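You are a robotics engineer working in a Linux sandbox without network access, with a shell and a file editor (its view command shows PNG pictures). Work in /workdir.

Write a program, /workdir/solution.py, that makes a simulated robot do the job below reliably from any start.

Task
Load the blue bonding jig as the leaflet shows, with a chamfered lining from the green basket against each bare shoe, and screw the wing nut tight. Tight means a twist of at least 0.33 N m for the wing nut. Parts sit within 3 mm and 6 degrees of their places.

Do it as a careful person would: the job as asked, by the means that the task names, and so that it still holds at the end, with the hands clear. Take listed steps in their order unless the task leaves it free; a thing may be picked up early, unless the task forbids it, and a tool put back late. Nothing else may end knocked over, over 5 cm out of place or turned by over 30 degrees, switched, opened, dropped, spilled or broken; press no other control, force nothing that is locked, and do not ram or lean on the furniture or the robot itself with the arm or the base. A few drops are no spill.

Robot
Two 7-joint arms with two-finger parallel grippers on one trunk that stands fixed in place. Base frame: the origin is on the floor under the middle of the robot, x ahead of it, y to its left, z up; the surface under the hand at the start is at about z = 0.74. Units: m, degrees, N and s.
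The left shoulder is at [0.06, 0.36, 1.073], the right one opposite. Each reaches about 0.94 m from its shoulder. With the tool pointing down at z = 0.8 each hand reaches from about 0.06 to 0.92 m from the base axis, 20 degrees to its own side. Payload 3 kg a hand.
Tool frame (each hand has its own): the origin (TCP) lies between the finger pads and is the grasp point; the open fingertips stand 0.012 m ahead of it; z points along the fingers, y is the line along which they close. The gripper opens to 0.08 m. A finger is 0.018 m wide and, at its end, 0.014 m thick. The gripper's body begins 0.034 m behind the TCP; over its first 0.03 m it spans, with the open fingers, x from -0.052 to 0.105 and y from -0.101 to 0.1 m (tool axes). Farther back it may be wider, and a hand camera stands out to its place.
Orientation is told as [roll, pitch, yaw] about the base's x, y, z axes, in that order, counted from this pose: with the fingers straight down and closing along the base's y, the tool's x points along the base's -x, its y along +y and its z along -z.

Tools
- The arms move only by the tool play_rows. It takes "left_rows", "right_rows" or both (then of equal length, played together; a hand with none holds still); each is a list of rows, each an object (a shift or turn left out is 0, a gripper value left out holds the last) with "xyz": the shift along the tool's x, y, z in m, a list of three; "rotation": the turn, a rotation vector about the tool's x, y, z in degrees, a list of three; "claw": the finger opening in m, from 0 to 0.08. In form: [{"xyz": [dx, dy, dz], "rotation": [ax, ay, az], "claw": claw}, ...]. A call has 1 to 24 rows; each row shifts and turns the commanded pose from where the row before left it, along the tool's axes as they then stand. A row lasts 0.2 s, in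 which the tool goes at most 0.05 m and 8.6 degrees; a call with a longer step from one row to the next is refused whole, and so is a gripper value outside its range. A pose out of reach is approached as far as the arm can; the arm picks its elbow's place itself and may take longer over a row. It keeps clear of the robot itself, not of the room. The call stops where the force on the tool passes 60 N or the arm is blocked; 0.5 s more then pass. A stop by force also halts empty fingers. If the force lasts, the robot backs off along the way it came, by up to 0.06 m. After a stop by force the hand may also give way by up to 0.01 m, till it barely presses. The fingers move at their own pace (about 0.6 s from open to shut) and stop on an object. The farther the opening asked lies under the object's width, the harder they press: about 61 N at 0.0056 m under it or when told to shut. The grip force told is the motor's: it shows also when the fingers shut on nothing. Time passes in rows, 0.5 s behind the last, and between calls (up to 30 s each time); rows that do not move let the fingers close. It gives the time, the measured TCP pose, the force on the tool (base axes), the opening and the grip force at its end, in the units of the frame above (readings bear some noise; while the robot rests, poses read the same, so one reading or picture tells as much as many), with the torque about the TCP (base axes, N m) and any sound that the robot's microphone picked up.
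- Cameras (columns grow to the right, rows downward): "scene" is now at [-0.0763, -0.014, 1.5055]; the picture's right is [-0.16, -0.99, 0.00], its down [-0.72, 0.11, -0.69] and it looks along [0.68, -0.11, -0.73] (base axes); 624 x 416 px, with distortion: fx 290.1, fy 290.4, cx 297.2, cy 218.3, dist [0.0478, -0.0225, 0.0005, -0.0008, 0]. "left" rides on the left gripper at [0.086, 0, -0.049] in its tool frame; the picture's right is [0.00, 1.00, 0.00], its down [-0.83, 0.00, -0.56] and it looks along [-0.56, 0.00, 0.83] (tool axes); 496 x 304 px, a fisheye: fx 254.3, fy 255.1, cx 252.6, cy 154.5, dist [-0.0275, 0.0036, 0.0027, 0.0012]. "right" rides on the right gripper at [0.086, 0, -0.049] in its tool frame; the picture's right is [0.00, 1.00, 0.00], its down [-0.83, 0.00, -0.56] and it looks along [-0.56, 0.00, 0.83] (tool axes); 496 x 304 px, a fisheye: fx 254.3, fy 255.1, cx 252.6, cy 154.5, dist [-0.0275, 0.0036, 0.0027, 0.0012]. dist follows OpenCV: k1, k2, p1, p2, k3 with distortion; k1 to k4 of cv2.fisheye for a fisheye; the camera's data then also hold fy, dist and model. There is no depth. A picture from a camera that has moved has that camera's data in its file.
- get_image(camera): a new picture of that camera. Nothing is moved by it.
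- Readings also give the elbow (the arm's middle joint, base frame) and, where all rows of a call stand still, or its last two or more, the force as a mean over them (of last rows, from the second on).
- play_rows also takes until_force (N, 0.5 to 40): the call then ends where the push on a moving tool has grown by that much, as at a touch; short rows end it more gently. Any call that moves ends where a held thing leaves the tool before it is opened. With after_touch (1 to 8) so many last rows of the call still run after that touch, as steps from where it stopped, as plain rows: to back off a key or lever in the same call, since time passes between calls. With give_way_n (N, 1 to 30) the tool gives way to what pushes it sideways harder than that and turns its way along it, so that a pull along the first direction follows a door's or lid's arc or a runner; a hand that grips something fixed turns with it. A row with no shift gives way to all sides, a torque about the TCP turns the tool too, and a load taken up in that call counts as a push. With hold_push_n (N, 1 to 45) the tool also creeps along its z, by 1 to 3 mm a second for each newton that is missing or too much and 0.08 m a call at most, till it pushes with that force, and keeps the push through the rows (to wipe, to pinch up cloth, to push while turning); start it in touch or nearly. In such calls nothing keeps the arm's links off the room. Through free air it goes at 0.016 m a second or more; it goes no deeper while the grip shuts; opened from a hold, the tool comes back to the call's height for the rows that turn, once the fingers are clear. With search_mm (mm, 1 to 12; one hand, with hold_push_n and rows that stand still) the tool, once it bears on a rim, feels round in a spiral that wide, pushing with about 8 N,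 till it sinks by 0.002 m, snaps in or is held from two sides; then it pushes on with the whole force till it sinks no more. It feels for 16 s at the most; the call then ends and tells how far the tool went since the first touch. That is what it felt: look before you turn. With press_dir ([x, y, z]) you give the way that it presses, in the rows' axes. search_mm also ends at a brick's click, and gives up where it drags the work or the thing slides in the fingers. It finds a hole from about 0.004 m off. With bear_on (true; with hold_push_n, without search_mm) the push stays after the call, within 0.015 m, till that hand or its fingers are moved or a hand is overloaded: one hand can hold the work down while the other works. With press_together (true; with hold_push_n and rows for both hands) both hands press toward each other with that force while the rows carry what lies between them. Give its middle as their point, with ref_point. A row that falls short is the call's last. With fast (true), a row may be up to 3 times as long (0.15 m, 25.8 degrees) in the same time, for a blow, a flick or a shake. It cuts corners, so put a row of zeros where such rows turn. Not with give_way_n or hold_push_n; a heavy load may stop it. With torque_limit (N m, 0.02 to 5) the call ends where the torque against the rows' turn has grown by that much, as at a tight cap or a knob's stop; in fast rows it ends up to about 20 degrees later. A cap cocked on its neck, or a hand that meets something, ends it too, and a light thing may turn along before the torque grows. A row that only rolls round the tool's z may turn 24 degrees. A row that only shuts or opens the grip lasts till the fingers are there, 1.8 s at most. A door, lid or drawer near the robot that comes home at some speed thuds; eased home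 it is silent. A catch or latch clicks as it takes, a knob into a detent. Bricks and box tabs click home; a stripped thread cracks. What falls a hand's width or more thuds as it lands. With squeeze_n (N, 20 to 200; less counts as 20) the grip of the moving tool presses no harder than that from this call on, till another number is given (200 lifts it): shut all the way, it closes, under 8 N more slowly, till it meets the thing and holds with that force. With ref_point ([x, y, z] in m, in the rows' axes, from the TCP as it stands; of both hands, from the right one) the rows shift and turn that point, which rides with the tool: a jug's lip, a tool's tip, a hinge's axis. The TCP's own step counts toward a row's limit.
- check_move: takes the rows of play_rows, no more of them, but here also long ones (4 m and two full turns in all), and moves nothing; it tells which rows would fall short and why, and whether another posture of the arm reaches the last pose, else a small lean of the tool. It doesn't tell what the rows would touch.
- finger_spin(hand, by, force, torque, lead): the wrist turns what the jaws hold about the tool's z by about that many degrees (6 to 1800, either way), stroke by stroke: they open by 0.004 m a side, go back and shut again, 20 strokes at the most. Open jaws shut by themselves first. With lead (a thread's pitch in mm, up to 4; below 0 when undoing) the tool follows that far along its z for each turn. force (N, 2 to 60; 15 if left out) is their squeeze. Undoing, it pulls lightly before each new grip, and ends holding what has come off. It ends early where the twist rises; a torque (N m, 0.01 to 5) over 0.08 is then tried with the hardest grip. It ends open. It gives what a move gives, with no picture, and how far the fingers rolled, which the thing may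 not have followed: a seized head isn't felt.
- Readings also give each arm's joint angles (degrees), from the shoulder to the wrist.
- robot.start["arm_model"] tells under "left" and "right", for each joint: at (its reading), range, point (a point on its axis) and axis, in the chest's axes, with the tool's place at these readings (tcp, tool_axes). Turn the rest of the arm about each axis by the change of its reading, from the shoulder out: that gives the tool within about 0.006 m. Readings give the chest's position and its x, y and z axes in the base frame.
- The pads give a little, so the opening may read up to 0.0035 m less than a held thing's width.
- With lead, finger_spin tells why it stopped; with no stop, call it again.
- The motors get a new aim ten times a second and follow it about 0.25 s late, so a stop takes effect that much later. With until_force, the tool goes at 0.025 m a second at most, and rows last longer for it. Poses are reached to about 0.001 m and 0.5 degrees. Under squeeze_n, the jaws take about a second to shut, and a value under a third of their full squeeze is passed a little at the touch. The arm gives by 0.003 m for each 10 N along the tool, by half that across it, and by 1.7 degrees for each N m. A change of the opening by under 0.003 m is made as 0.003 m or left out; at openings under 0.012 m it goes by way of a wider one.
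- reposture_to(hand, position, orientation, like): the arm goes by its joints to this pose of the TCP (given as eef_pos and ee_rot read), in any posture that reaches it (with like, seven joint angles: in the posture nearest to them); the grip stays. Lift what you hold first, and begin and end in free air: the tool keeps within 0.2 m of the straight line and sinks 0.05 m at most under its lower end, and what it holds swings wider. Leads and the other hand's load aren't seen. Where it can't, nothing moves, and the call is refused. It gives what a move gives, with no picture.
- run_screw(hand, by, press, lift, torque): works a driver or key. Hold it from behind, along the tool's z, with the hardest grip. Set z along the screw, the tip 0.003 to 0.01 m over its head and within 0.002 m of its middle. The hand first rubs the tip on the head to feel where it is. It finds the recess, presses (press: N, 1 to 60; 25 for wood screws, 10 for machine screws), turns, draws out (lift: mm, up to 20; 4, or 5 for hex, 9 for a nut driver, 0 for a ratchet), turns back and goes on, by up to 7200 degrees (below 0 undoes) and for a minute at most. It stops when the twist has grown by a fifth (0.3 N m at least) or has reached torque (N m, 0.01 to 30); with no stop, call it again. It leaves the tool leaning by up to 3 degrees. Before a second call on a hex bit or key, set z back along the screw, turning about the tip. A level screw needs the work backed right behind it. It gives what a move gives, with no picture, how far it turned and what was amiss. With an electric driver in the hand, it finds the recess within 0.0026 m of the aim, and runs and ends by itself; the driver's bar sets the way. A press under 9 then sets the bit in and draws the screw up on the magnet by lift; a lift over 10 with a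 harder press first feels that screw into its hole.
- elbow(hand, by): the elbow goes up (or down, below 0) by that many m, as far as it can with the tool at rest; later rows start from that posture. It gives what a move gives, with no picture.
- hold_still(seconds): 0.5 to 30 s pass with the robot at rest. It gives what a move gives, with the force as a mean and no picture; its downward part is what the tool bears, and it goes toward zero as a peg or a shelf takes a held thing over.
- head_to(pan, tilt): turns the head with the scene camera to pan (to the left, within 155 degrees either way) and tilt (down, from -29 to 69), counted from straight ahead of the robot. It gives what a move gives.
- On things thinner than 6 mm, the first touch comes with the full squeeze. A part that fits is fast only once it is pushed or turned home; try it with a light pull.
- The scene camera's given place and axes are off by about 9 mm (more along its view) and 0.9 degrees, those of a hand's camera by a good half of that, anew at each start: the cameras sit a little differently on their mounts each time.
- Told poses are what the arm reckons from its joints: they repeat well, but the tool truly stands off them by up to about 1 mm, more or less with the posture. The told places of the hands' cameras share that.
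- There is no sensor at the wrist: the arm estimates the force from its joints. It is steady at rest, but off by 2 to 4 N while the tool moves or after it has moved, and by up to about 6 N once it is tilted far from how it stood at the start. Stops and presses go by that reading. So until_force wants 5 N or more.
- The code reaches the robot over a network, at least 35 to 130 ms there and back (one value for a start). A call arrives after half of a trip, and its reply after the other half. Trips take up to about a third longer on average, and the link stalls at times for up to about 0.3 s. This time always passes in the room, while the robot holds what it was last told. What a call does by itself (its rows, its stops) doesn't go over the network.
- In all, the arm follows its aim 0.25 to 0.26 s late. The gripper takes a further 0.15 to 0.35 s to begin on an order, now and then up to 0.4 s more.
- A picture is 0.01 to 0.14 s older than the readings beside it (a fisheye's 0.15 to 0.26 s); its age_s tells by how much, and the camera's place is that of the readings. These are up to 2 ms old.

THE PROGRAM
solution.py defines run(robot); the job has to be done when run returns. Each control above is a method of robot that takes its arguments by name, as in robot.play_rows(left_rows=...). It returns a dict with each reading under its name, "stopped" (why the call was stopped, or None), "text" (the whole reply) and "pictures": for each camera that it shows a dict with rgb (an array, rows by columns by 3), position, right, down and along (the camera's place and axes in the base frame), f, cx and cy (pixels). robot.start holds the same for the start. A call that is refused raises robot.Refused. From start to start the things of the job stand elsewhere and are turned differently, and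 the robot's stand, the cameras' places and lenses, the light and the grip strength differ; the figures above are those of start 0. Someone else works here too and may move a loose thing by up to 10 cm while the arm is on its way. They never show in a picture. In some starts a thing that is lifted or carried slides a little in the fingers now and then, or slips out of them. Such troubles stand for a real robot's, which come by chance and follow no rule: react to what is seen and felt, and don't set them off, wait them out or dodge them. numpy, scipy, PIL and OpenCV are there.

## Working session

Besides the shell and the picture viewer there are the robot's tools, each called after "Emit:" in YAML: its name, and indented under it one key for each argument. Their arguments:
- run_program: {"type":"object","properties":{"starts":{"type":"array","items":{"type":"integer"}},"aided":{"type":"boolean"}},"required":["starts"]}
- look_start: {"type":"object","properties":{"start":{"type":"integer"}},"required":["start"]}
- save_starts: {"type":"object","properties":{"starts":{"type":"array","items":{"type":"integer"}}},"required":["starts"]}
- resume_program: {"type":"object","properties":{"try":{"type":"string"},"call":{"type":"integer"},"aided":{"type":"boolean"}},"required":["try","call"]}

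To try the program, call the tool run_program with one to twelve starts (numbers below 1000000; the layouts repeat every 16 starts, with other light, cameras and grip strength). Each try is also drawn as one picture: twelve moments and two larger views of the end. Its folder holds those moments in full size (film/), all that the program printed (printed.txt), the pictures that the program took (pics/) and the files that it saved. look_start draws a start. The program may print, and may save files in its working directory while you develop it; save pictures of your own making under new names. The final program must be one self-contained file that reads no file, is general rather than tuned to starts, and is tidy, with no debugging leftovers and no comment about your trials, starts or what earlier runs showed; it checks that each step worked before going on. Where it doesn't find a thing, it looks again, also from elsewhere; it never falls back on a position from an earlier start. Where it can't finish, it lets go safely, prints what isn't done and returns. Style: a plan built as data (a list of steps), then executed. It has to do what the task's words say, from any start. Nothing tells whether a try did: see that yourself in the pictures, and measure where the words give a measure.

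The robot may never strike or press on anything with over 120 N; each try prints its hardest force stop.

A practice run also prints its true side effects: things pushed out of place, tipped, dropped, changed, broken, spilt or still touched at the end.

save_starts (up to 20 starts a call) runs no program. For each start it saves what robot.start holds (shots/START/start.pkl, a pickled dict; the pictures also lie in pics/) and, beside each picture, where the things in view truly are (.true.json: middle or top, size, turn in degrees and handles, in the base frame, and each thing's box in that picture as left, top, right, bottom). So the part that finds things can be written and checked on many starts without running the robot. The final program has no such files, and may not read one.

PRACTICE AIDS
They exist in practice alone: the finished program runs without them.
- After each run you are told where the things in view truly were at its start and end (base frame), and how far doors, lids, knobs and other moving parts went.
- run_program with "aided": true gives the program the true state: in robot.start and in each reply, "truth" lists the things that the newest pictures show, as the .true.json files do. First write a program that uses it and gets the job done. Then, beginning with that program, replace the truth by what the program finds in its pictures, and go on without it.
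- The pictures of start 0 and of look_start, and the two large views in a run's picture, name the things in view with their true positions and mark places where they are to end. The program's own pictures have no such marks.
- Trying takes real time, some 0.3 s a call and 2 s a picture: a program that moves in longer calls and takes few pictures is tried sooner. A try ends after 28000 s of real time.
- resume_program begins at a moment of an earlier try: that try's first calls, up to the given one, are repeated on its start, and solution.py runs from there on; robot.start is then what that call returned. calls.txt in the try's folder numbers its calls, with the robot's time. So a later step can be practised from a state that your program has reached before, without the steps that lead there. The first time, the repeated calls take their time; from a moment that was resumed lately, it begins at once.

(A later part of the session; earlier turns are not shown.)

```bash
cd /workdir && cat dev/p8_job.py | head -420
```

```text
# ---------------------------------------------------------------- doing the job

HOVER, ATTEMPTS, WOUND_BACK = 55.0, 14, 140.0
LOOSE_PARTS_HEIGHT, CLUTTER_HEIGHT = 0.029, 0.048
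FEELERS = MM * np.array([(0, 0), (0, 0), (1.4, 0), (-1.4, 0), (0, 1.4), (0, -1.4)])


@dataclass
class Way:
    """How a part gets to a seat: grasp is the tool's pose at the grip, held the part's pose in the tool."""
    hand: Hand
    grip: Grip
    part: Part
    grasp: np.ndarray
    held: np.ndarray
    seat: np.ndarray


class Job:
    def __init__(self, robot):
        self.robot, self.bench = robot, Bench()
        self.hands = [Hand(robot, "right"), Hand(robot, "left")]
        self.active, self.scene = None, None
        self.way, self.holding = None, False
        self.failures = []          # ways that ended in trouble
        self.pushes = []            # pushes that have been made
        self.troubles = Trouble, robot.Refused, ValueError, IndexError      # the last two: a fit with nothing to go by

    # ------------------------------------------------------------ getting about

    def travel(self, hand, goal, load=None, opening=None):
        """Rise, cross at the least height that clears everything, and come down on the goal."""
        bench, start, boxes = self.bench, hand.aim, hand_boxes(max(hand.opening, opening or 0), 0)
        if load is not None:
            boxes = np.concatenate([boxes, [[load.min(0), load.max(0)]]])
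        clouds = bench.clouds(margin=7.0)

        def clear(pose):
            unseen = LOOSE_PARTS_HEIGHT if bench.from_stud(pose[:3, 3]) < 0.26 else CLUTTER_HEIGHT
            return (np.isfinite(hand.strain(pose, 12)) and lowest(pose, boxes) > bench.table + unseen
                    and lowest(pose, BODY_BOXES) > bench.table + CLUTTER_HEIGHT
                    and np.isfinite(crowding(pose, boxes, clouds)))

        bearing = hand.bearing((start[:3, 3] + goal[:3, 3]) / 2)
        detours = [[]] + [[tool_pose((*(hand.shoulder[:2] + polar(away, bearing)), 0), yaw_of(like))]
                          for away in (0.55, 0.42) for like in (start, goal)]
        heights = bench.table + np.arange(0.06 if load is None else 0.044, 0.33, 0.009)
        for detour, height in itertools.product(detours, heights):
            stops = [at_least(pose, height) for pose in (start, *detour, goal)]
            if all(map(clear, stops)) and all(clear(p) for a, b in zip(stops, stops[1:]) for p in hand.path(a, b, 15)):
                hand.move(*stops, goal, stride=STRIDE if load is None else LOADED_STRIDE, opening=opening)
                return
        raise Trouble(f"the {hand.side} hand has no clear way")

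    def unwind(self, hand):
        """Bring an arm that has wound itself up back to its first posture, high over the table."""
        if hand.wound_up():
            with suppress(Trouble):
                hand.move(at_least(hand.aim, self.bench.table + 0.27), stride=LOADED_STRIDE)
            hand.reposture()
            print("DBG unwound", hand.joints)

    def reluctance(self, hand):
        """What it costs to change to a hand; much, if its camera could not be calibrated."""
        return 2 * (hand is not self.active) + (not hand.calibrated) * (1.5 + 20 * hand.calibrations)

    def use(self, hand):
        """Make this the hand at work: the other one goes aside, and this one's camera is calibrated."""
        if self.active:
            self.unwind(self.active)
        if self.active not in (None, hand):
            self.travel(self.active, self.active.park)
        self.active = hand
        if not hand.calibrated:
            self.calibrate(hand)

    def viewpoint(self, hand, target, distance, yaw, pitch):
        """The cost and the pose of the best look at a target, near this heading (from the arm's) and pitch."""
        bench, boxes, clouds = self.bench, hand_boxes(OPEN), self.bench.clouds(margin=15.0)

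        def hindrance(pose):
            if lowest(pose, boxes) < bench.table + 0.088:
                return np.inf
            return crowding(pose, boxes, clouds) + 3 * bench.screened(target, (pose @ hand.camera)[:3, 3])

        poses = [(0.03 * abs(y) + 0.1 * abs(p) + hand.strain(pose), pose)
                 for y in (0, 25, -25, 50, -50) for p in (0, -10, -20, -30, -40) if pitch + p > -26
                 for pose in [hand.looking_at(target, distance, hand.bearing(target) + yaw + y, pitch + p)]]
        return cheapest(poses, hindrance)

    # ------------------------------------------------------------ finding things

    def get_bearings(self):
        """Put both arms aside and find the jig, the basket and the leaflets with the head's camera."""
        for hand in self.hands:
            hand.move(hand.park, opening=OPEN)
        pan, tilt = self.robot.start["head pan, tilt"]
        for turned in (0, 30, -30, 60, -60):
            if turned:
                self.robot.head_to(pan=pan + turned, tilt=tilt)
            self.scene = View(self.robot.get_image(camera="scene")["pictures"]["scene"])
            jig = find_blue_plate(self.scene, Map((0.6, 0), 0.7, 0.003), TABLE_GUESS + PLATE_THICK * MM)
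            if jig is not None:
                self.bench.set_jig(jig)
                self.map_room()
                return
        raise Trouble("the blue jig was not found")

    def map_room(self):
        """Place the basket and the leaflets by the head's picture, shifted so that its jig falls on the known one."""
        bench, jig = self.bench, self.bench.jig[:3, 3]
        shown = find_blue_plate(self.scene, Map(jig, 0.2, 0.003), jig[2])
        if shown is not None:
            self.scene.pose = shift(*(jig - shown[:3, 3])) @ self.scene.pose
        beyond = np.linalg.norm(jig[:2] - self.scene.pose[:2, 3])
        bench.boards = find_boards(self.scene, Map(jig, 0.8, 0.003), bench.table, beyond)
        guess, = scan(self.scene, Map(jig, 0.5, 0.004), BASKET, BASKETS.tint, bench.table, np.arange(0, 180, 3), 1)
        bench.basket = Part(BASKETS, guess)

    def calibrate(self, hand):
        """Look at the jig from several sides to learn where it is and how the hand's camera truly sits."""
        bench, first = self.bench, not any(h.calibrated for h in self.hands)
        views, spotted, guess = [], [], bench.jig
        hand.calibrations += 1
        for distance, yaw, pitch in ((0.21, 0, 25), (0.17, -75, 22), (0.17, 0, -15), (0.17, 75, 22), (0.17, 60, -5),
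                                     (0.19, -45, 0), (0.24, 30, 15), (0.24, -30, 15)):
            pose = self.viewpoint(hand, guess[:3, 3] + 0.01 * UP, distance, yaw, pitch)[1]
            if pose is None or len(views) == 5:
                continue
            self.travel(hand, pose, opening=OPEN)
            view = hand.look()
            unsure = first and not views
            if unsure:
                plate = find_blue_plate(view, Map(guess[:3, 3], 0.16, 0.002), guess[2, 3])
                guess = guess if plate is None else plate
            others = [(p.kind.shape, p.pose) for p in bench.placed]
            support, jig = spot_jig(view, guess, others, (0, 90, 180, 270) if unsure else (0,))
            if support > 0.6:
                views, spotted, guess = views + [view], spotted + [jig], level(jig)
        if len(views) < 3:
            raise Trouble(f"the {hand.side} camera does not make out the jig")
        hand.mount, jig = calibrate(views, spotted)
        hand.calibrated = True
        print("DBG calibrated", hand.side, len(views), as_six(hand.mount), as_six(jig))
        if first:
            bench.set_jig(jig)
            self.map_room()

    def find_basket(self):
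        self.bench.basket.quality = 0.0
        self.survey({BASKETS: 1}, self.bench.basket.middle)

    def take_stock(self):
        self.use(self.hands[0])
        self.find_basket()
        self.survey({SHOES: 3, RINGS: 1, CONES: 1, WASHERS: 1, NUTS: 1})

    def look_at(self, spot, distance, yaw, pitch):
        """A view of a spot by the hand that has it easier, or None if neither gets there."""
        looks = [(cost + 2 * self.reluctance(hand), hand, pose) for hand in self.hands
                 for cost, pose in [self.viewpoint(hand, spot, distance, yaw, pitch)] if pose is not None]
        if looks:
            _, hand, pose = min(looks, key=lambda look: look[0])
            self.use(hand)
            with suppress(Trouble):
                self.travel(hand, pose, opening=OPEN)
                return hand.look()
        return None

    def survey(self, wanted, near=None):
        """Look over the table, outward from a place, till as many of each kind are known as wanted."""
        bench = self.bench
        missing = lambda: [kind for kind, count in wanted.items() if len(bench.known(kind)) < count]
        away = bench.jig[:3, 3] - bench.basket.middle
        spots = bench.spots_round(bench.jig[:3, 3] + 0.13 * away / np.linalg.norm(away) if near is None else near)
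        for yaw, distance in ((0, 0.27), (60, 0.22), (-60, 0.22)):
            views = []
            for spot in spots[:40 if yaw == 0 else 9]:
                if not missing():
                    return
                if not any(v.shows_well(spot) for v in views) and (view := self.look_at(spot, distance, yaw, 22)):
                    views.append(view)
                    for kind in missing():
                        bench.notice(view, kind)
                    print("DBG survey", spot, [(p.kind.name, round(p.quality, 2)) for p in bench.loose])
            if missing() and yaw == 0:      # a doubtful sighting may stand in the missing part's place
                bench.loose = [part for part in bench.loose if part.quality > SURE]

    def search(self):
        """Look for the part that has gone astray: round its last place from three sides, then all over the table."""
        bench, lost = self.bench, self.bench.astray
        if lost.kind is LININGS:
            self.find_basket()
        for spot in bench.spots_round(lost.middle)[:9]:
            views = [view for yaw in (-50, 0, 50) if (view := self.look_at(spot, 0.22, yaw, 22 - abs(yaw) / 3))]
            if len(views) > 1:
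                if lost.kind is WASHERS and bench.rest is not None:
                    bench.rest = bench.rest_in(views, bench.rest[:3, 3], 40, bench.bodies(), bench.rest)
                bench.notice_fallen(views, spot)
            for view in views:
                if bench.astray:
                    bench.notice(view, lost.kind)
            if not bench.astray:
                return
        self.survey({lost.kind: len(bench.known(lost.kind)) + 1}, lost.middle)
        bench.astray = None

    def find(self, kind):
        """The parts of a kind to choose from; one that lies on the jig goes first."""
        bench = self.bench
        if not bench.astray and not bench.known(kind):
            self.survey({kind: 1}, bench.basket.middle if kind is LININGS else None)
            if not bench.known(kind):
                bench.astray = Part(kind, bench.basket.pose if kind is LININGS else bench.jig)
        if bench.astray:
            self.search()
        if not bench.known(kind):
            raise Hopeless(f"no {kind.name} was found")
        return [part for part in bench.known(kind) if bench.from_stud(part.cloud).min() < 0.065] or bench.known(kind)

    # ------------------------------------------------------------ choosing a way

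    def grasp_cost(self, hand, grip, part, grasp):
        boxes = hand_boxes(grip.opening, grip.width)
        cost = self.bench.table_cost(grasp, boxes) + 0.1 * hand.strain(raised(grasp, HOVER), 8)
        if not np.isfinite(cost) or gap(grasp, BODY_BOXES, part.cloud) < 4:
            return np.inf
        way_in = (gap(raised(grasp, by), hand_boxes(grip.opening), part.cloud) for by in (0, 6, 12))
        if lean(part.pose) > 10 and min(way_in) < 0.5:
            return np.inf
        cost += 8 * min(self.bench.screened(part.cloud[::20], (raised(grasp, 12) @ hand.camera)[:3, 3]), 0.6)
        for failed in self.failures:
            cost += 3 * (failed.hand is hand) * np.exp(-np.sum((as_six(inv(failed.grasp) @ grasp) / 25) ** 2))
        clouds = self.bench.clouds(without=part)
        return cost + crowding(grasp, boxes, clouds) + 2 * max(2.5 - gap(grasp, boxes, clouds[-1][0]), 0)

    def release(self, grip, part, tool):
        """The cost of letting a part go with the tool at this pose, and how far (mm) above it that has to be."""
        bench, fall, boxes = self.bench, part.kind.fall, hand_boxes(grip.loose, grip.width)
        if not np.isfinite(bench.table_cost(raised(tool, fall), boxes)):
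            return np.inf, fall
        clouds = bench.clouds(without=part)
        cost = lambda by, clouds: bench.table_cost(raised(tool, by), boxes) + crowding(raised(tool, by), boxes, clouds)
        free = lambda by: np.isfinite(cost(by, clouds))
        low, high = 0.0, 0.0 if free(0) else fall
        if not free(high):
            return np.inf, fall
        while high - low > 0.6:
            low, high = (low, (low + high) / 2) if free((low + high) / 2) else ((low + high) / 2, high)
        return 0.12 * high + cost(high, clouds[:-1]), high

    def best_seat(self, hand, grip, part, seats, twist):
        """The cost of putting a held part on the easiest seat, and that seat; the wrist is now at this twist."""
        twist, weight = (WOUND_BACK, 0.05) if part.kind is NUTS else (twist, 0.003)
        ends = [(hand.strain(seat @ grip.pose), seat) for place in seats for seat in part.kind.spun(place)]
        ends = [(cost + weight * abs(hand.twist(seat @ grip.pose) - twist), seat)
                for cost, seat in ends if np.isfinite(cost)]
        return cheapest(ends, lambda seat: self.release(grip, part, seat @ grip.pose)[0])

    def chooser(self, grips, parts):
        """A function that gives the easiest way to bring one of the parts to one of some seats, or None."""
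        @cache
        def best_grasp(hand, grip):
            costs, motions = grip.slack
            grasps = [(hand.strain(grasp) + cost, (part, grasp))
                      for part in parts for pose in part.kind.spun(part.pose) @ grip.pose if pose[2, 2] < 0
                      for cost, grasp in zip(costs, pose @ motions)]
            return cheapest(grasps, lambda item: self.grasp_cost(hand, grip, *item))

        def choose(seats):
            ways = {}

            def effort(option):
                hand, grip = option
                if all((seat @ grip.pose)[2, 2] >= 0 for seat in seats):
                    return np.inf
                taking, taken = best_grasp(hand, grip)
                if taken is None:
                    return np.inf
                putting, seat = self.best_seat(hand, grip, taken[0], seats, hand.twist(taken[1]))
                ways[option] = Way(hand, grip, *taken, inv(grip.pose), seat)
                return taking + putting

            options = [(self.reluctance(hand) + grip.cost, (hand, grip)) for hand in self.hands for grip in grips]
            option = cheapest(options, effort)[1]
            print("DBG choose", option[0].side, as_six(option[1].pose @ shift(z=0.012))[:3], option[1].opening, "lean", *(round(lean(p)) for p in (ways[option].part.pose, ways[option].seat, ways[option].grasp @ DOWN, ways[option].seat @ option[1].pose @ DOWN))) if option and parts[0].quality else 0
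            return ways.get(option)

        return choose

    def way_for(self, parts, seats):
        """A way to a seat on the jig or else to a better place on the table, and which it is; None if there is none."""
        kind = parts[0].kind
        choose = self.chooser(kind.grips, [part for part in parts if lean(part.pose) < 10])
        if way := (kind is LININGS and choose(seats[:1])) or choose(seats):
            return way, True
        for part in sorted(parts, key=lambda part: lean(part.pose)):
            choose = self.chooser([*kind.grips, *kind.other_grips], [part])
            for places in self.bench.free_places(part):
                while way := choose(places):
                    if lean(way.seat) > 1 or self.chooser(kind.grips, [Part(kind, way.seat)])(seats):
                        return way, False
                    places = [place for place in places if misfit(kind, place, way.seat)[1] > 1]
        return None

    # ------------------------------------------------------------ pushing

    def stroke(self, thing, push, turned, clouds):
        """The cost of a push with the tool turned this way, and the hand with its poses and openings along it.

        While one finger drags a part over the basket's bottom, the other stays at the wall and holds the basket back.
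        """
        bench, length, found = self.bench, np.linalg.norm(push.by) / MM, (np.inf, None)
        corner = -np.sign(turned[2, :3].round(2)) * FINGER_BOXES[0, 1] * MM
        start, way = shift(*push.place) @ turned @ shift(*-corner), push.by / length
        pries, gone = push.drags and bench.in_basket(thing.middle), np.linspace(0, length + 4, 10)
        if pries and abs(start[:3, 0] @ way) > 0.1 * MM:
            return found
        while not push.drags and gap(start, hand_boxes(0), thing.cloud) < 2.5:
            start = shift(*-3 * way) @ start
        hand = min(self.hands, key=lambda hand: self.reluctance(hand) + hand.strain(start))
        for first in range(0, 45 if pries else 1, 4):
            cost, openings = self.reluctance(hand), first + pries * gone
            poses = [shift(*by * way) @ start @ shift(y=-np.copysign(opening / 2 * MM, start[:3, 1] @ way))
                     for by, opening in zip(gone, openings)]
            for i, by in itertools.product((0, 9, 4), (-4 * push.drags, 25)):
                pose, boxes = raised(poses[i], by), hand_boxes(openings[i])
                cost += (hand.strain(pose) + bench.table_cost(pose, boxes) + crowding(pose, boxes, clouds)) / 6
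                if np.isinf(cost):
                    return found
            found = cost, (hand, poses, openings)
        return found

    def shove(self, thing, pushes, outlook=lambda *by: 0):
        """Give a thing the easiest push, counting what its shift costs afterward; returns whether a hand could."""
        clouds = [(points, margin / 2) for points, margin in self.bench.clouds(without=thing, margin=1.5)]
        stroke = cache(lambda push, angles: self.stroke(thing, push, tool_pose((0, 0, 0), *angles), clouds))

        @cache
        def best_angles(push):
            options = [(0.1 * (abs(pitch) + abs(roll)), (yaw, pitch, roll))
                       for yaw in np.degrees(np.arctan2(push.by[1], push.by[0])) + np.arange(0, 360, 15)
                       for pitch in (0, 10, -10, 22, -22, 32) for roll in (0, 10, -10, 20, -20, 23, -23, 26, -26)]
            return cheapest(options, lambda angles: stroke(push, angles)[0])

        def effort(push):
            cost = best_angles(push)[0] + 30 * sum(map(push.is_like, self.pushes))
            return cost + outlook(*push.by) if np.isfinite(cost) else cost

        if push := cheapest([(push.cost, push) for push in pushes], effort)[1]:
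            self.make_stroke(thing, push, *stroke(push, best_angles(push)[1])[1])
        return push is not None

    def make_stroke(self, thing, push, hand, poses, openings):
        print("DBG shove", thing.kind.name, hand.side, push.drags, push.by / MM, openings[[0, -1]], as_six(poses[0])[:3], yaw_and_tilt(poses[0]))
        self.pushes.append(push)
        self.use(hand)
        self.travel(hand, raised(poses[0], 25), opening=openings[0])
        if hand.lower(25) < 1:
            if push.drags:
                slowly = np.repeat(range(len(poses)), [9] + [2] * (len(poses) - 1))
                hand.play([poses[i] for i in slowly], openings[slowly], hold_push_n=TOUCH,
                          press_dir=(-poses[0][2, :3]).tolist())
                hand.aim = hand.pose
            else:
                hand.play([hand.aim @ inv(poses[0]) @ pose for pose in poses], until_force=TOUCH)
            print("DBG shoved", (hand.pose - poses[-1])[:3, 3] / MM, hand.force, hand.opening)
            thing.pose = shift(*push.by) @ thing.pose
        hand.move(raised(hand.aim, HOVER), stride=NEAR_STRIDE)
        hand.grip(OPEN)

    def make_room(self, part, seats):
        """Push the basket away from a part that no hand can take, or else the part toward where one can."""
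        bench = self.bench

        @cache
        def outlook(*by):
            pushed = lambda count: replace(part, pose=shift(*np.multiply(count, by)) @ part.pose)
            return 20 * next((count for count in (1, 2) if self.way_for([pushed(count)], seats)), 3) - 20

        bench.lose(part)
        if self.shove(bench.basket, bench.ways_aside(part)):
            bench.loose = [other for other in bench.loose if not bench.in_basket(other.middle, RIM_OUTSIDE)]
            self.find_basket()
        else:
            self.shove(bench.astray, bench.ways_out(part), outlook)

    # ------------------------------------------------------------ taking and putting

    def approach(self, kind, seats):
        """Bring a hand over a part that is still where it was seen; returns its way and if that leads to the jig."""
        for _ in range(5):
            parts = self.find(kind)
            if not (found := self.way_for(parts, seats)):
                self.make_room(parts[0], seats)
                raise Trouble(f"no hand can bring the {kind.name} to its seat")
            way, direct = found
            self.way, hand, grip, part = way, way.hand, way.grip, way.part
            self.use(hand)
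            before = part.pose
            self.travel(hand, raised(way.grasp, HOVER), opening=grip.opening)
            if self.bench.look_again(hand.look(), part):
                way.grasp, moved = part.pose @ inv(before) @ way.grasp, max(misfit(kind, part.pose, before))
                if moved < 1 or (moved < 15 and np.isfinite(self.grasp_cost(hand, grip, part, way.grasp))):
                    return way, direct
        raise Trouble(f"the {kind.name} is not where it was seen")

    def pick(self, way):
        """Take a part; from here on its place counts as unknown, till it is seen again."""
        hand, grip, part, name = way.hand, way.grip, way.part, way.part.kind.name
        hold = inv(part.pose) @ way.grasp
        top = (part.cloud[:, 2].max() - lowest(way.grasp, hand_boxes(grip.opening))) / MM
        hand.move(raised(way.grasp, top + 5), stride=15)
        self.bench.lose(part)
        if not self.bench.look_closely(hand.look(), part):
            raise Trouble(f"the {name} has moved")
        hand.trim(raised(part.pose @ hold, top + 3))
        left = hand.lower((hand.pose[2, 3] - (part.pose @ hold)[2, 3]) / MM)
```

```bash
cd /workdir && cat dev/p8_job.py | tail -n +421; cat dev/p9_run.py; cat dev/pp.py dev/cs.py dev/lg.py
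```

```text
        print("DBG grasp off", as_six(inv(part.pose @ hold) @ hand.pose), left)
        if left > 1.5:
            raise Trouble(f"the fingers met something at the {name}")
        hand.grip(grip.width - 8)
        print("DBG width", hand.opening)
        if not grip.holds(hand.opening):
            raise Trouble(f"the grip missed the {name}")
        self.holding = True
        hand.move(raised(hand.aim, 22), stride=5)
        self.check_hold(way)

    def check_hold(self, way):
        """Feel whether the part is still in the fingers; if not, it lies on the way since it was last felt."""
        part, now = self.bench.astray, way.hand.pose @ way.held
        if not way.grip.holds(way.hand.opening):
            part.pose, self.holding = shift(*(now - part.pose)[:3, 3] / 2) @ part.pose, False
            raise Trouble(f"the {part.kind.name} slipped from the fingers")
        part.pose = now

    def carry_to(self, way, height):
        load = carry(way.held, way.part.kind.shape.points)
        self.travel(way.hand, raised(way.seat @ inv(way.held), height), load)
        self.check_hold(way)

    def see_hold(self, way):
        """Measure how the part sits in the fingers; returns the view and whether the part shows in it."""
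        view = way.hand.look()
        held = self.bench.held_in(view, way.part.kind, way.grip)
        way.held = way.held if held is None else held
        return view, held is not None

    def line_up(self, way, aside):
        """Measure the held part against the jig and bring it just over its seat; returns the tool's seated pose."""
        hand, kind = way.hand, way.part.kind
        for _ in range(3):
            view, seen = self.see_hold(way)
            if not seen:
                raise Trouble(f"the {kind.name} is not seen in the fingers")
            jig = self.bench.jig_in(view, [(kind.shape, view.tool @ way.held)])
            goal = level(jig) @ inv(self.bench.jig) @ way.seat @ inv(way.held) @ shift(*aside)
            off = as_six(inv(goal) @ raised(hand.pose, (goal[2, 3] - hand.pose[2, 3]) / MM))
            print("DBG line up", as_six(inv(self.bench.jig) @ jig), off)
            if np.linalg.norm(off[:3]) < 4 and np.linalg.norm(off[3:]) < 4:
                break
            hand.move(raised(goal, kind.entry + 8), stride=NEAR_STRIDE)
        hand.trim(raised(goal, kind.entry + 3))
        self.check_hold(way)
        return goal

    def feel_in(self, way):
        """Lower a held part onto its seat, again a little aside if it catches; returns the tool's seated pose."""
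        hand, kind = way.hand, way.part.kind
        for aside in FEELERS[:, ::-1] if kind is LININGS else FEELERS:
            goal = self.line_up(way, aside)
            above = lambda: (hand.pose[2, 3] - goal[2, 3]) / MM
            end = THREAD_LENGTH - 3 if kind is NUTS else self.release(way.grip, way.part, goal)[1] + 0.3
            hand.lower(above() - end, until=TOUCH if kind is NUTS else FIRM_TOUCH)
            print("DBG lowered", end, above(), hand.force)
            if above() < (THREAD_LENGTH + 2.2 if kind is NUTS else max(kind.fall, end + 1.2) + 0.8):
                return goal
            hand.move(raised(goal, kind.entry + 8), stride=5)
        raise Trouble(f"the {kind.name} does not go onto its seat")

    def let_go(self, hand, grip):
        hand.grip(grip.loose)
        self.holding = False
        hand.move(raised(hand.aim, 15), stride=5, opening=grip.loose)
        hand.move(raised(hand.aim, HOVER - 15), opening=OPEN)

    def set_aside(self, way):
        """Set the part down on the table, to take it anew."""
        hand = way.hand
        self.carry_to(way, 30)
        self.see_hold(way)
        goal = way.seat @ inv(way.held)
        hand.move(raised(goal, 28), stride=NEAR_STRIDE)
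        hand.lower(28 - self.release(way.grip, way.part, goal)[1])
        self.bench.tilted += [way.seat] if lean(way.seat) > 1 else []
        self.let_go(hand, way.grip)

    def fetch(self, kind, seats):
        """Take a part with a grip that brings it to a free seat; on the way it may be set down and taken anew."""
        for _ in range(4):
            way, direct = self.approach(kind, self.bench.free_seats(kind, seats))
            self.pick(way)
            if direct:
                self.carry_to(way, kind.entry + 9)
                return way
            self.set_aside(way)
        raise Trouble(f"no grip brings the {kind.name} to its seat")

    def confirm(self, hand, kind, seat):
        """Check, from more sides if in doubt, that a part sits on its seat; one seen off it counts as loose again."""
        bench, target, views = self.bench, carry(seat, kind.shape.middle), []
        facing, side = yaw_of(hand.aim) - hand.bearing(target), -np.copysign(80, hand.twist(hand.aim))
        for turned in (0, side, -side):
            if turned:
                pose = self.viewpoint(hand, target, 0.16, facing + turned, 5)[1]
                if pose is None:
                    continue
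                self.travel(hand, pose, opening=OPEN)
            views.append(hand.look())
            part, (distance, angle) = bench.seated_in(views, kind, seat)
            print("DBG seated", kind.name, round(part.quality, 2), as_six(inv(seat) @ part.pose), distance, angle)
            seated = part.quality > 0.45 and distance < 3.5 and angle < 4.2
            if seated and (turned or not kind.perches):
                break
        if not seated:
            if part.quality > 0.6:
                bench.add(part)
            raise Trouble(f"the {kind.name} is not on its seat")
        bench.placed.append(Part(kind, seat, part.quality))
        bench.astray, bench.tilted = None, []

    def load(self, kind, seats):
        """Put a part on a free seat; one that has fallen onto it stays, and one caught on a rib is pushed home."""
        for part, seat in itertools.product(self.find(kind), self.bench.free_seats(kind, seats)):
            off = max(misfit(kind, part.pose, seat))
            if off < 3.5 or (kind.perches and off < 14 and 3 < lean(part.pose) < 10
                             and self.shove(part, self.bench.ways_home(part))):
                self.bench.lose(part)
                self.confirm(self.active, kind, seat)
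                return
        way = self.fetch(kind, seats)
        self.feel_in(way)
        self.let_go(way.hand, way.grip)
        self.confirm(way.hand, kind, way.seat)

    # ------------------------------------------------------------ the wing nut

    def start_thread(self, kind, seats):
        """Set the nut on the stud, unless it has fallen onto it, and give it its first turn under a light push."""
        for part in self.find(kind):
            if self.bench.from_stud(part.pose[:3, 3]) < 3 * MM and lean(part.pose) < 5:
                self.bench.lose(part)
                self.confirm(self.active, kind, level(part.pose))
                return
        way = self.fetch(kind, seats)
        hand = way.hand
        seated = self.feel_in(way)[2, 3]
        stud, start, stroke = (hand.pose @ way.held)[:3, 3], raised(hand.aim, -1.5), hand.twist(hand.aim) + 90
        hand.play([about(stud, turn(z=-angle)) @ raised(start, -PITCH * angle / 360)
                   for angle in np.linspace(0, stroke, int(stroke / SWING) + 2)], torque_limit=JAMMED)
        print("DBG nut started", (hand.pose[2, 3] - seated) / MM, hand.force, hand.moment)
        nut = shift(*way.seat[:3, 3]) @ shift(z=hand.pose[2, 3] - seated) @ turn(z=heading(hand.pose @ way.held))
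        self.let_go(hand, way.grip)
        self.confirm(hand, kind, nut)

    def tighten(self):
        """Turn the nut, half a turn a stroke, till the twist has risen twice at the same place."""
        hand, bench, nut = self.active, self.bench, self.bench.placed[-1]
        seat, wide = bench.jig @ shift(z=NUT_SEAT * MM), BY_THE_WINGS.opening
        tools = [nut.pose @ turn(z=angle) @ BY_THE_HUB.pose for angle in (0, 180)]
        tool = min(tools, key=lambda pose: abs(hand.twist(pose) - 40))
        self.travel(hand, raised(tool, 24), opening=wide)
        if hand.lower((hand.pose[2, 3] - tool[2, 3]) / MM) > 2:
            raise Trouble("the fingers met something at the wing nut")
        hand.trim(tool)
        height, stops = (nut.pose[2, 3] - seat[2, 3]) / MM, 0
        while stops < 2:
            if height < -4.5:
                raise Trouble("the wing nut does not come tight")
            hand.grip(0)
            if not BY_THE_HUB.holds(hand.opening):
                raise Trouble("the grip missed the wing nut")
            before = hand.twist(hand.pose)
            stopped = hand.roll(60 if stops else before + 90, 2.6 if stops else 23 if height > 4 else SWING,
                                PITCH * (height > 0), torque_limit=TIGHT)
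            stroke = before - hand.twist(hand.pose)
            print("DBG stroke", round(height, 1), round(stroke), hand.force, hand.moment, round(hand.opening, 1))
            if stopped and "torque" not in stopped:
                raise Trouble(f"the turn was held up: {stopped}")
            height -= PITCH * stroke / 360
            stops = 0 if not stopped else stops + 1 if stroke < 15 else 1
            nut.pose = about(seat[:3, 3], turn(z=-stroke)) @ raised(nut.pose, -PITCH * stroke / 360)
            if stops < 2 and hand.twist(hand.pose) < -45:
                hand.grip(wide)
                hand.roll(-180)
        self.let_go(hand, BY_THE_WINGS)
        bench.placed.remove(nut)
        part, (distance, _) = bench.seated_in([hand.look()], NUTS, seat)
        bench.placed.append(part)
        print("DBG tight", round(part.quality, 2), as_six(inv(seat) @ part.pose), distance)
        if height > 3 and (part.quality < 0.45 or distance > 3):
            raise Hopeless("the wing nut jams before it is down")

    # ------------------------------------------------------------ carrying out the plan

    def recover(self):
        """After a trouble: set down what the hand still holds, and bring the hand into free air."""
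        hand, way, holding = self.active, self.way, self.holding
        self.way, self.holding = None, False
        self.failures += [way] if way else []
        if hand is None:
            return
        if holding:
            self.bench.astray.pose = hand.pose @ way.held
        hand.move(raised(hand.aim, 10 if holding else 0), stride=5)
        if holding and way.grip.holds(hand.opening):
            self.unwind(hand)
            seats = (self.best_seat(hand, way.grip, way.part, places, hand.twist(hand.aim))[1]
                     for places in self.bench.free_places(way.part))
            way.seat = next((seat for seat in seats if seat is not None), way.part.pose)
            self.set_aside(way)
        else:
            hand.grip(way.grip.opening if way else hand.opening + 14)
            hand.move(at_least(raised(hand.aim, 5), self.bench.table + 0.11), stride=NEAR_STRIDE)

    def carry_out(self, action, *arguments):
        """Do one step of the plan, with new attempts after troubles; returns whether it is done."""
        troubled = False
        for _ in range(ATTEMPTS):
            try:
                if troubled:
                    self.recover()
                getattr(self, action)(*arguments)
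                self.way = None
                return True
            except self.troubles as trouble:
                print(f"Trouble: {trouble}.")
                troubled = True
                if isinstance(trouble, Hopeless):
                    break
        return False

    def withdraw(self):
        """Let go of everything and put the arm aside."""
        for _ in range(3):
            try:
                self.recover()
                if self.active:
                    self.unwind(self.active)
                    self.travel(self.active, self.active.park, opening=OPEN)
                return
            except self.troubles as trouble:
                print(f"Trouble: {trouble}.")


def run(robot):
    job, steps = Job(robot), list(PLAN)
    while steps and job.carry_out(*steps[0][1:]):
        print(f"Done: {steps.pop(0)[0]}.")
    job.withdraw()
    for words, *_ in steps:
        print(f"Not done: {words}.")
import sys,glob,cv2,numpy as np
ims=[]
for i in sys.argv[2:]:
    f=glob.glob(f'/workdir/runs/{sys.argv[1]}/pics/{int(i):03d}_*.png')[0]; p=cv2.imread(f)[::-1,::-1].copy()
    p=cv2.resize(p,(546,334) if len(sys.argv)>6 else (794,486),interpolation=cv2.INTER_CUBIC); cv2.putText(p,i,(4,18),0,0.6,(0,255,255),2); ims.append(p)
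c=3 if len(sys.argv)>6 else 2
while len(ims)%c: ims.append(ims[0]*0)
cv2.imwrite('/workdir/v/a.png',np.vstack([np.hstack(ims[i:i+c]) for i in range(0,len(ims),c)]))
exec(open('/workdir/dev/c9.py').read().split("r=Run(")[0])
K={k.name:k for k in (SHOES,RINGS,LININGS,CONES,WASHERS,NUTS,BASKETS)}
def mkview(rec):
    p=dict(rec['pic']); p['rgb']=cv2.imdecode(p['rgb'],-1); v=View(p,rec['mount']); v.tool=rec['tool']; v.i=rec['i']
    v.fingers=[(FINGER,v.tool@turn(z=s)@shift(y=rec['opening']*MM/2)) for s in (0,180)]; return v
def mkbench(s):
    class J: bench=Bench(); hands=[]
    load_state(J,s); return J.bench
def cases(what,pat='*'):
    for f in sorted(glob.glob(f'/workdir/dev/cases/{pat}.pkl')):
        for c in pickle.load(open(f,'rb'))[what]: yield f.split('/')[-1][:-4],c
def overlay(v,bodies,others=(),scale=4,pad=25):
    im=cv2.resize(gain(v.rgb.astype(np.uint8)[:,:,::-1],1.2),None,fx=scale,fy=scale,interpolation=cv2.INTER_CUBIC); P=[]
    for (shape,pose),c in zip(bodies,((0,255,0),(255,0,255),(255,255,0))):
        m=Match(v,v.pose,shape,pose,[*others,*v.fingers],2.0); px=v.project(carry(pose,m.points)); P.append(px)
        for q in px: cv2.circle(im,tuple(((q+0.5)*scale).astype(int)),1,c,-1)
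    P=np.vstack(P); c=(P.min(0)+P.max(0))/2; h=max(np.ptp(P,axis=0))/2+pad
    im=cv2.getRectSubPix(im,(int(2*h*scale),)*2,tuple(c*scale))
    return cv2.resize(im,(520,520))[::-1,::-1]
from dv import *
exec(open('/workdir/dev/devrun.py').read()); del print
class Fake:
    Refused=KeyError
    def __init__(s,start): s.start=start
class Run:
    def __init__(s,name):
        s.name=name
        d=pickle.load(open(glob.glob(f'/workdir/runs/{name}/log.pkl')[0],'rb')); s.log,s.states=d['log'],d['states']
        s.start=unstrip(s.log[0][2])
    def job(s,step=None):
        j=Job(Fake(s.start)); load_state(j,s.states[max(s.states) if step is None else step][1]); return j
    def pics(s): return [i for i,l in enumerate(s.log) if l[0]=='get_image']
    def view(s,i,step=None):
        j=s.job(step); side=s.log[i][1]['camera']; r=unstrip(s.log[i][2])
        if side=='scene': return View(r['pictures'][side])
        h=[h for h in j.hands if h.side==side][0]
        k=i
        while side+'_grip_width' not in s.log[k][2]: k-=1
        h.read(s.log[k][2])
        class R:
            def get_image(self,camera): return r
        h.robot=R(); return h.look()
    def show(s,ids,out='/workdir/v/a.png',cols=2,scale=1.6,crop=None,g=1.2):
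        ims=[]
        for i in ids:
            p=list(unstrip(s.log[i][2])['pictures'].values())[0]['rgb'][:,:,::-1]
            if s.log[i][1].get('camera')!='scene': p=p[::-1,::-1]
            else: p=cv2.resize(p,(496,304))
            if crop: p=p[crop[1]:crop[3],crop[0]:crop[2]]
            p=cv2.resize(gain(p,g),None,fx=scale,fy=scale,interpolation=cv2.INTER_CUBIC); cv2.putText(p,str(i),(4,18),0,0.6,(0,255,255),2); ims.append(p)
        mont(ims,out,cols,1,False)
```

```bash
cd /workdir && grep -n get_image runs/054_start101/calls.txt | sed -n '25,140p' | awk '{printf "%s %s %s | ", $1,$2,$NF}' | head -c 5000; echo; sed -n '138,146p' runs/054_start101/calls.txt | cut -c1-300; cat runs/054_start101/pics/141_right.json; grep -n "def look" -A14 dev/p5_hand.py; grep -n "class View" -A32 dev/p3_vision.py
```

```text
90:90 156.7 get_image | 96:96 166.6 get_image | 98:98 170.2 get_image | 101:101 183.5 get_image | 103:103 185.5 get_image | 113:113 203.4 get_image | 115:115 206.5 get_image | 117:117 208.9 get_image | 119:119 211.3 get_image | 121:121 232.0 get_image | 123:123 235.1 get_image | 125:125 238.4 get_image | 127:127 241.0 get_image | 129:129 243.6 get_image | 131:131 258.7 get_image | 133:133 260.5 get_image | 141:141 274.1 get_image | 147:147 283.5 get_image | 149:149 287.9 get_image | 161:161 343.6 get_image | 163:163 346.6 get_image | 165:165 349.0 get_image | 167:167 351.4 get_image | 172:172 371.8 get_image | 174:174 374.8 get_image | 176:176 377.4 get_image | 178:178 380.0 get_image | 190:190 439.8 get_image | 192:192 442.6 get_image | 194:194 445.0 get_image | 196:196 447.4 get_image | 199:199 487.8 get_image | 201:201 492.4 get_image | 203:203 498.0 get_image | 205:205 503.7 get_image | 207:207 507.5 get_image | 209:209 513.0 get_image | 211:211 518.1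 get_image | 221:221 540.4 get_image | 223:223 543.5 get_image | 225:225 546.3 get_image | 227:227 549.1 get_image | 229:229 569.7 get_image | 231:231 572.5 get_image | 233:233 575.3 get_image | 235:235 610.6 get_image | 237:237 626.5 get_image | 239:239 632.2 get_image | 241:241 635.9 get_image | 243:243 638.7 get_image | 245:245 641.5 get_image | 247:247 676.7 get_image | 249:249 682.0 get_image | 251:251 685.7 get_image | 253:253 688.5 get_image | 255:255 691.2 get_image | 257:257 726.2 get_image | 259:259 731.1 get_image | 261:261 734.7 get_image | 263:263 737.5 get_image | 265:265 740.3 get_image | 268:268 779.8 get_image | 273:273 785.3 get_image | 275:275 788.5 get_image | 277:277 791.3 get_image | 279:279 794.1 get_image | 281:281 826.7 get_image | 285:285 870.5 get_image | 288:288 878.5 get_image | 290:290 882.1 get_image | 292:292 884.9 get_image | 294:294 887.7 get_image | 296:296 922.5 get_image | 298:298 927.6 get_image | 300:300 931.3 get_image | 302:302 934.1 get_image | 304:304 936.9 get_image | 306:306 971.8 get_image | 308:308 976.8 get_image | 310:310 980.5 get_image | 312:312 983.3 get_image | 314:314 986.1 get_image | 316:316 1021.1 get_image | 321:321 1028.6 get_image | 323:323 1032.2 get_image | 325:325 1035.1 get_image | 327:327 1037.9 get_image | 329:329 1070.2 get_image | 331:331 1074.4 get_image | 333:333 1078.1 get_image | 335:335 1080.9 get_image | 337:337 1083.7 get_image | 341:341 1127.5 get_image | 344:344 1134.8 get_image | 346:346 1138.1 get_image | 348:348 1140.9 get_image | 350:350 1143.7 get_image | 352:352 1177.7 get_image | 354:354 1187.7 get_image | 356:356 1197.4 get_image | 358:358 1199.7 get_image | 367:367 1215.5 get_image | 369:369 1218.9 get_image | 371:371 1221.7 get_image | 373:373 1224.5 get_image | 375:375 1257.0 get_image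 | 377:377 1259.3 get_image | 387:387 1272.5 get_image | 389:389 1275.8 get_image | 391:391 1278.6 get_image | 393:393 1281.4 get_image | 395:395 1314.8 get_image | 397:397 1317.6 get_image | 399:399 1320.3 get_image | 401:401 1353.9 get_image | 403:403 1356.5 get_image | 
138 267.6 s play_rows
139 269.4 s play_rows
140 273.9 s play_rows
141 274.1 s get_image
142 276.4 s play_rows
143 278.9 s play_rows
144 280.5 s play_rows
145 282.2 s play_rows
146 283.4 s play_rows
{"position": [0.4695, 0.1926, 0.9368], "right": [0.0656, 0.9979, -0.0005], "down": [0.8729, -0.0571, 0.4845], "along": [0.4834, -0.0322, -0.8748], "f": 254.3, "cx": 252.6, "cy": 154.5, "fy": 255.1, "dist": [-0.0275, 0.0036, 0.0027, 0.0012], "model": "fisheye", "age_s": 0.179}220:    def look(self):
221-        view = View(self.robot.get_image(camera=self.side)["pictures"][self.side], self.mount)
222-        view.tool = view.told @ inv(self.camera)
223-        view.fingers = [(FINGER, view.tool @ turn(z=side) @ shift(y=self.opening * MM / 2)) for side in (0, 180)]
224-        return view
225-
226:    def looking_at(self, target, distance, yaw, pitch):
227-        """The tool's pose with the target straight before its camera."""
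228-        pose = tool_pose((0, 0, 0), yaw, pitch)
229-        return shift(*(target - carry(pose @ self.camera @ self.mount, (0, 0, distance)))) @ pose
5:class View:
6-    """A picture with its camera; mount corrects the camera's told pose."""
7-
8-    def __init__(self, picture, mount=np.eye(4)):
9-        self.rgb = np.asarray(picture["rgb"], np.float32)
10-        axes = np.array([picture[k] for k in ("right", "down", "along")], float).T
11-        self.told = shift(*picture["position"])
12-        self.told[:3, :3] = Rotation.from_matrix(axes).as_matrix()
13-        self.pose = self.told @ mount
14-        self.focal = np.array([picture["f"], picture.get("fy", picture["f"])], float)
15-        self.centre = np.array([picture["cx"], picture["cy"]], float)
16-        self.dist = np.array(picture.get("dist", np.zeros(5)), float)
17-        self.fisheye = picture.get("model") == "fisheye"
18-        self.usable = np.ones(self.rgb.shape[:2], np.uint8)
19-        self.usable[:3] = self.usable[-3:] = self.usable[:, :3] = self.usable[:, -3:] = 0
20-        if self.fisheye:
21-            rows, cols = np.indices(self.usable.shape)
22-            self.usable[np.hypot(cols - self.centre[0], rows - self.centre[1]) > 0.95 * self.focal[0]] = 0
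23-        self.fingers, self.fields = [], {}
24-
25-    def pixels(self, points):
26-        """Where points given in the camera's frame show in the picture."""
27-        x, y, z = np.moveaxis(points, -1, 0)
28-        if self.fisheye:
29-            off = np.hypot(x, y) + 1e-12
30-            angle = np.arctan2(off, z)
31-            scale = angle * np.polyval([*self.dist[3::-1], 1], angle ** 2) / off
32-            flat = np.stack([x * scale, y * scale], -1)
33-        else:
34-            k1, k2, p1, p2, k3 = self.dist
35-            x, y = x / np.maximum(z, 1e-6), y / np.maximum(z, 1e-6)
36-            r2 = np.minimum(x * x + y * y, 2.0)
37-            scale = np.polyval([k3, k2, k1, 1], r2)
```

```bash
cd /workdir && ls runs/054_start101/pics | grep png | sed 's/.png//' | tr '\n' ' '; python dev/pp.py 054_start101 226 228 230 260 262 264 267 269 271 274 310 406
```

```text
000_left 000_right 000_scene 004_scene 007_right 010_right 013_right 016_right 018_right 021_right 023_right 026_right 028_right 037_right 046_right 049_right 051_right 061_right 070_right 073_right 075_right 077_right 087_right 089_right 098_right 101_right 103_right 111_right 118_right 121_right 125_right 127_right 139_right 141_right 143_right 145_right 148_right 150_right 152_right 154_right 156_right 159_right 161_right 170_right 176_right 178_right 192_right 194_right 196_right 198_right 204_right 206_right 208_right 210_right 224_right 226_right 228_right 230_right 234_left 236_left 238_left 240_left 242_left 245_left 247_left 258_left 260_left 262_left 264_left 267_left 269_left 271_left 274_left 276_left 278_left 280_left 282_left 284_left 287_left 289_left 291_left 293_left 295_left 298_left 300_left 302_left 304_left 306_left 310_right 315_right 317_right 319_right 321_right 324_right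 329_left 332_left 334_left 336_left 338_left 341_left 343_left 345_left 347_left 349_left 352_left 354_left 356_left 358_left 360_left 362_left 368_left 370_left 372_left 374_left 376_left 378_left 381_left 383_left 385_left 389_right 392_right 395_right 397_right 399_right 401_right 403_right 406_right 408_right 417_right 419_right 421_right 423_right 425_right 427_right 438_right 440_right 442_right 444_right 446_right 448_right 450_right 453_right 455_right 457_right 459_right 461_right 463_right 466_right 468_right 478_right 480_right 482_right 484_right 486_right 488_right 499_right 501_right 503_right 505_right 516_left 518_left 520_left 522_left 524_left 526_left 528_left 538_left 540_left 542_left 544_left 547_left 549_left 551_left 553_left 555_left 557_left 559_left 561_left 563_left 565_left 568_left 570_left 572_left 574_left 576_left 578_left 580_left 582_left 584_left 586_left 588_left 594_left 596_left 598_left 600_left 602_left 604_left 606_left 608_left 610_left 613_left 616_left 
```

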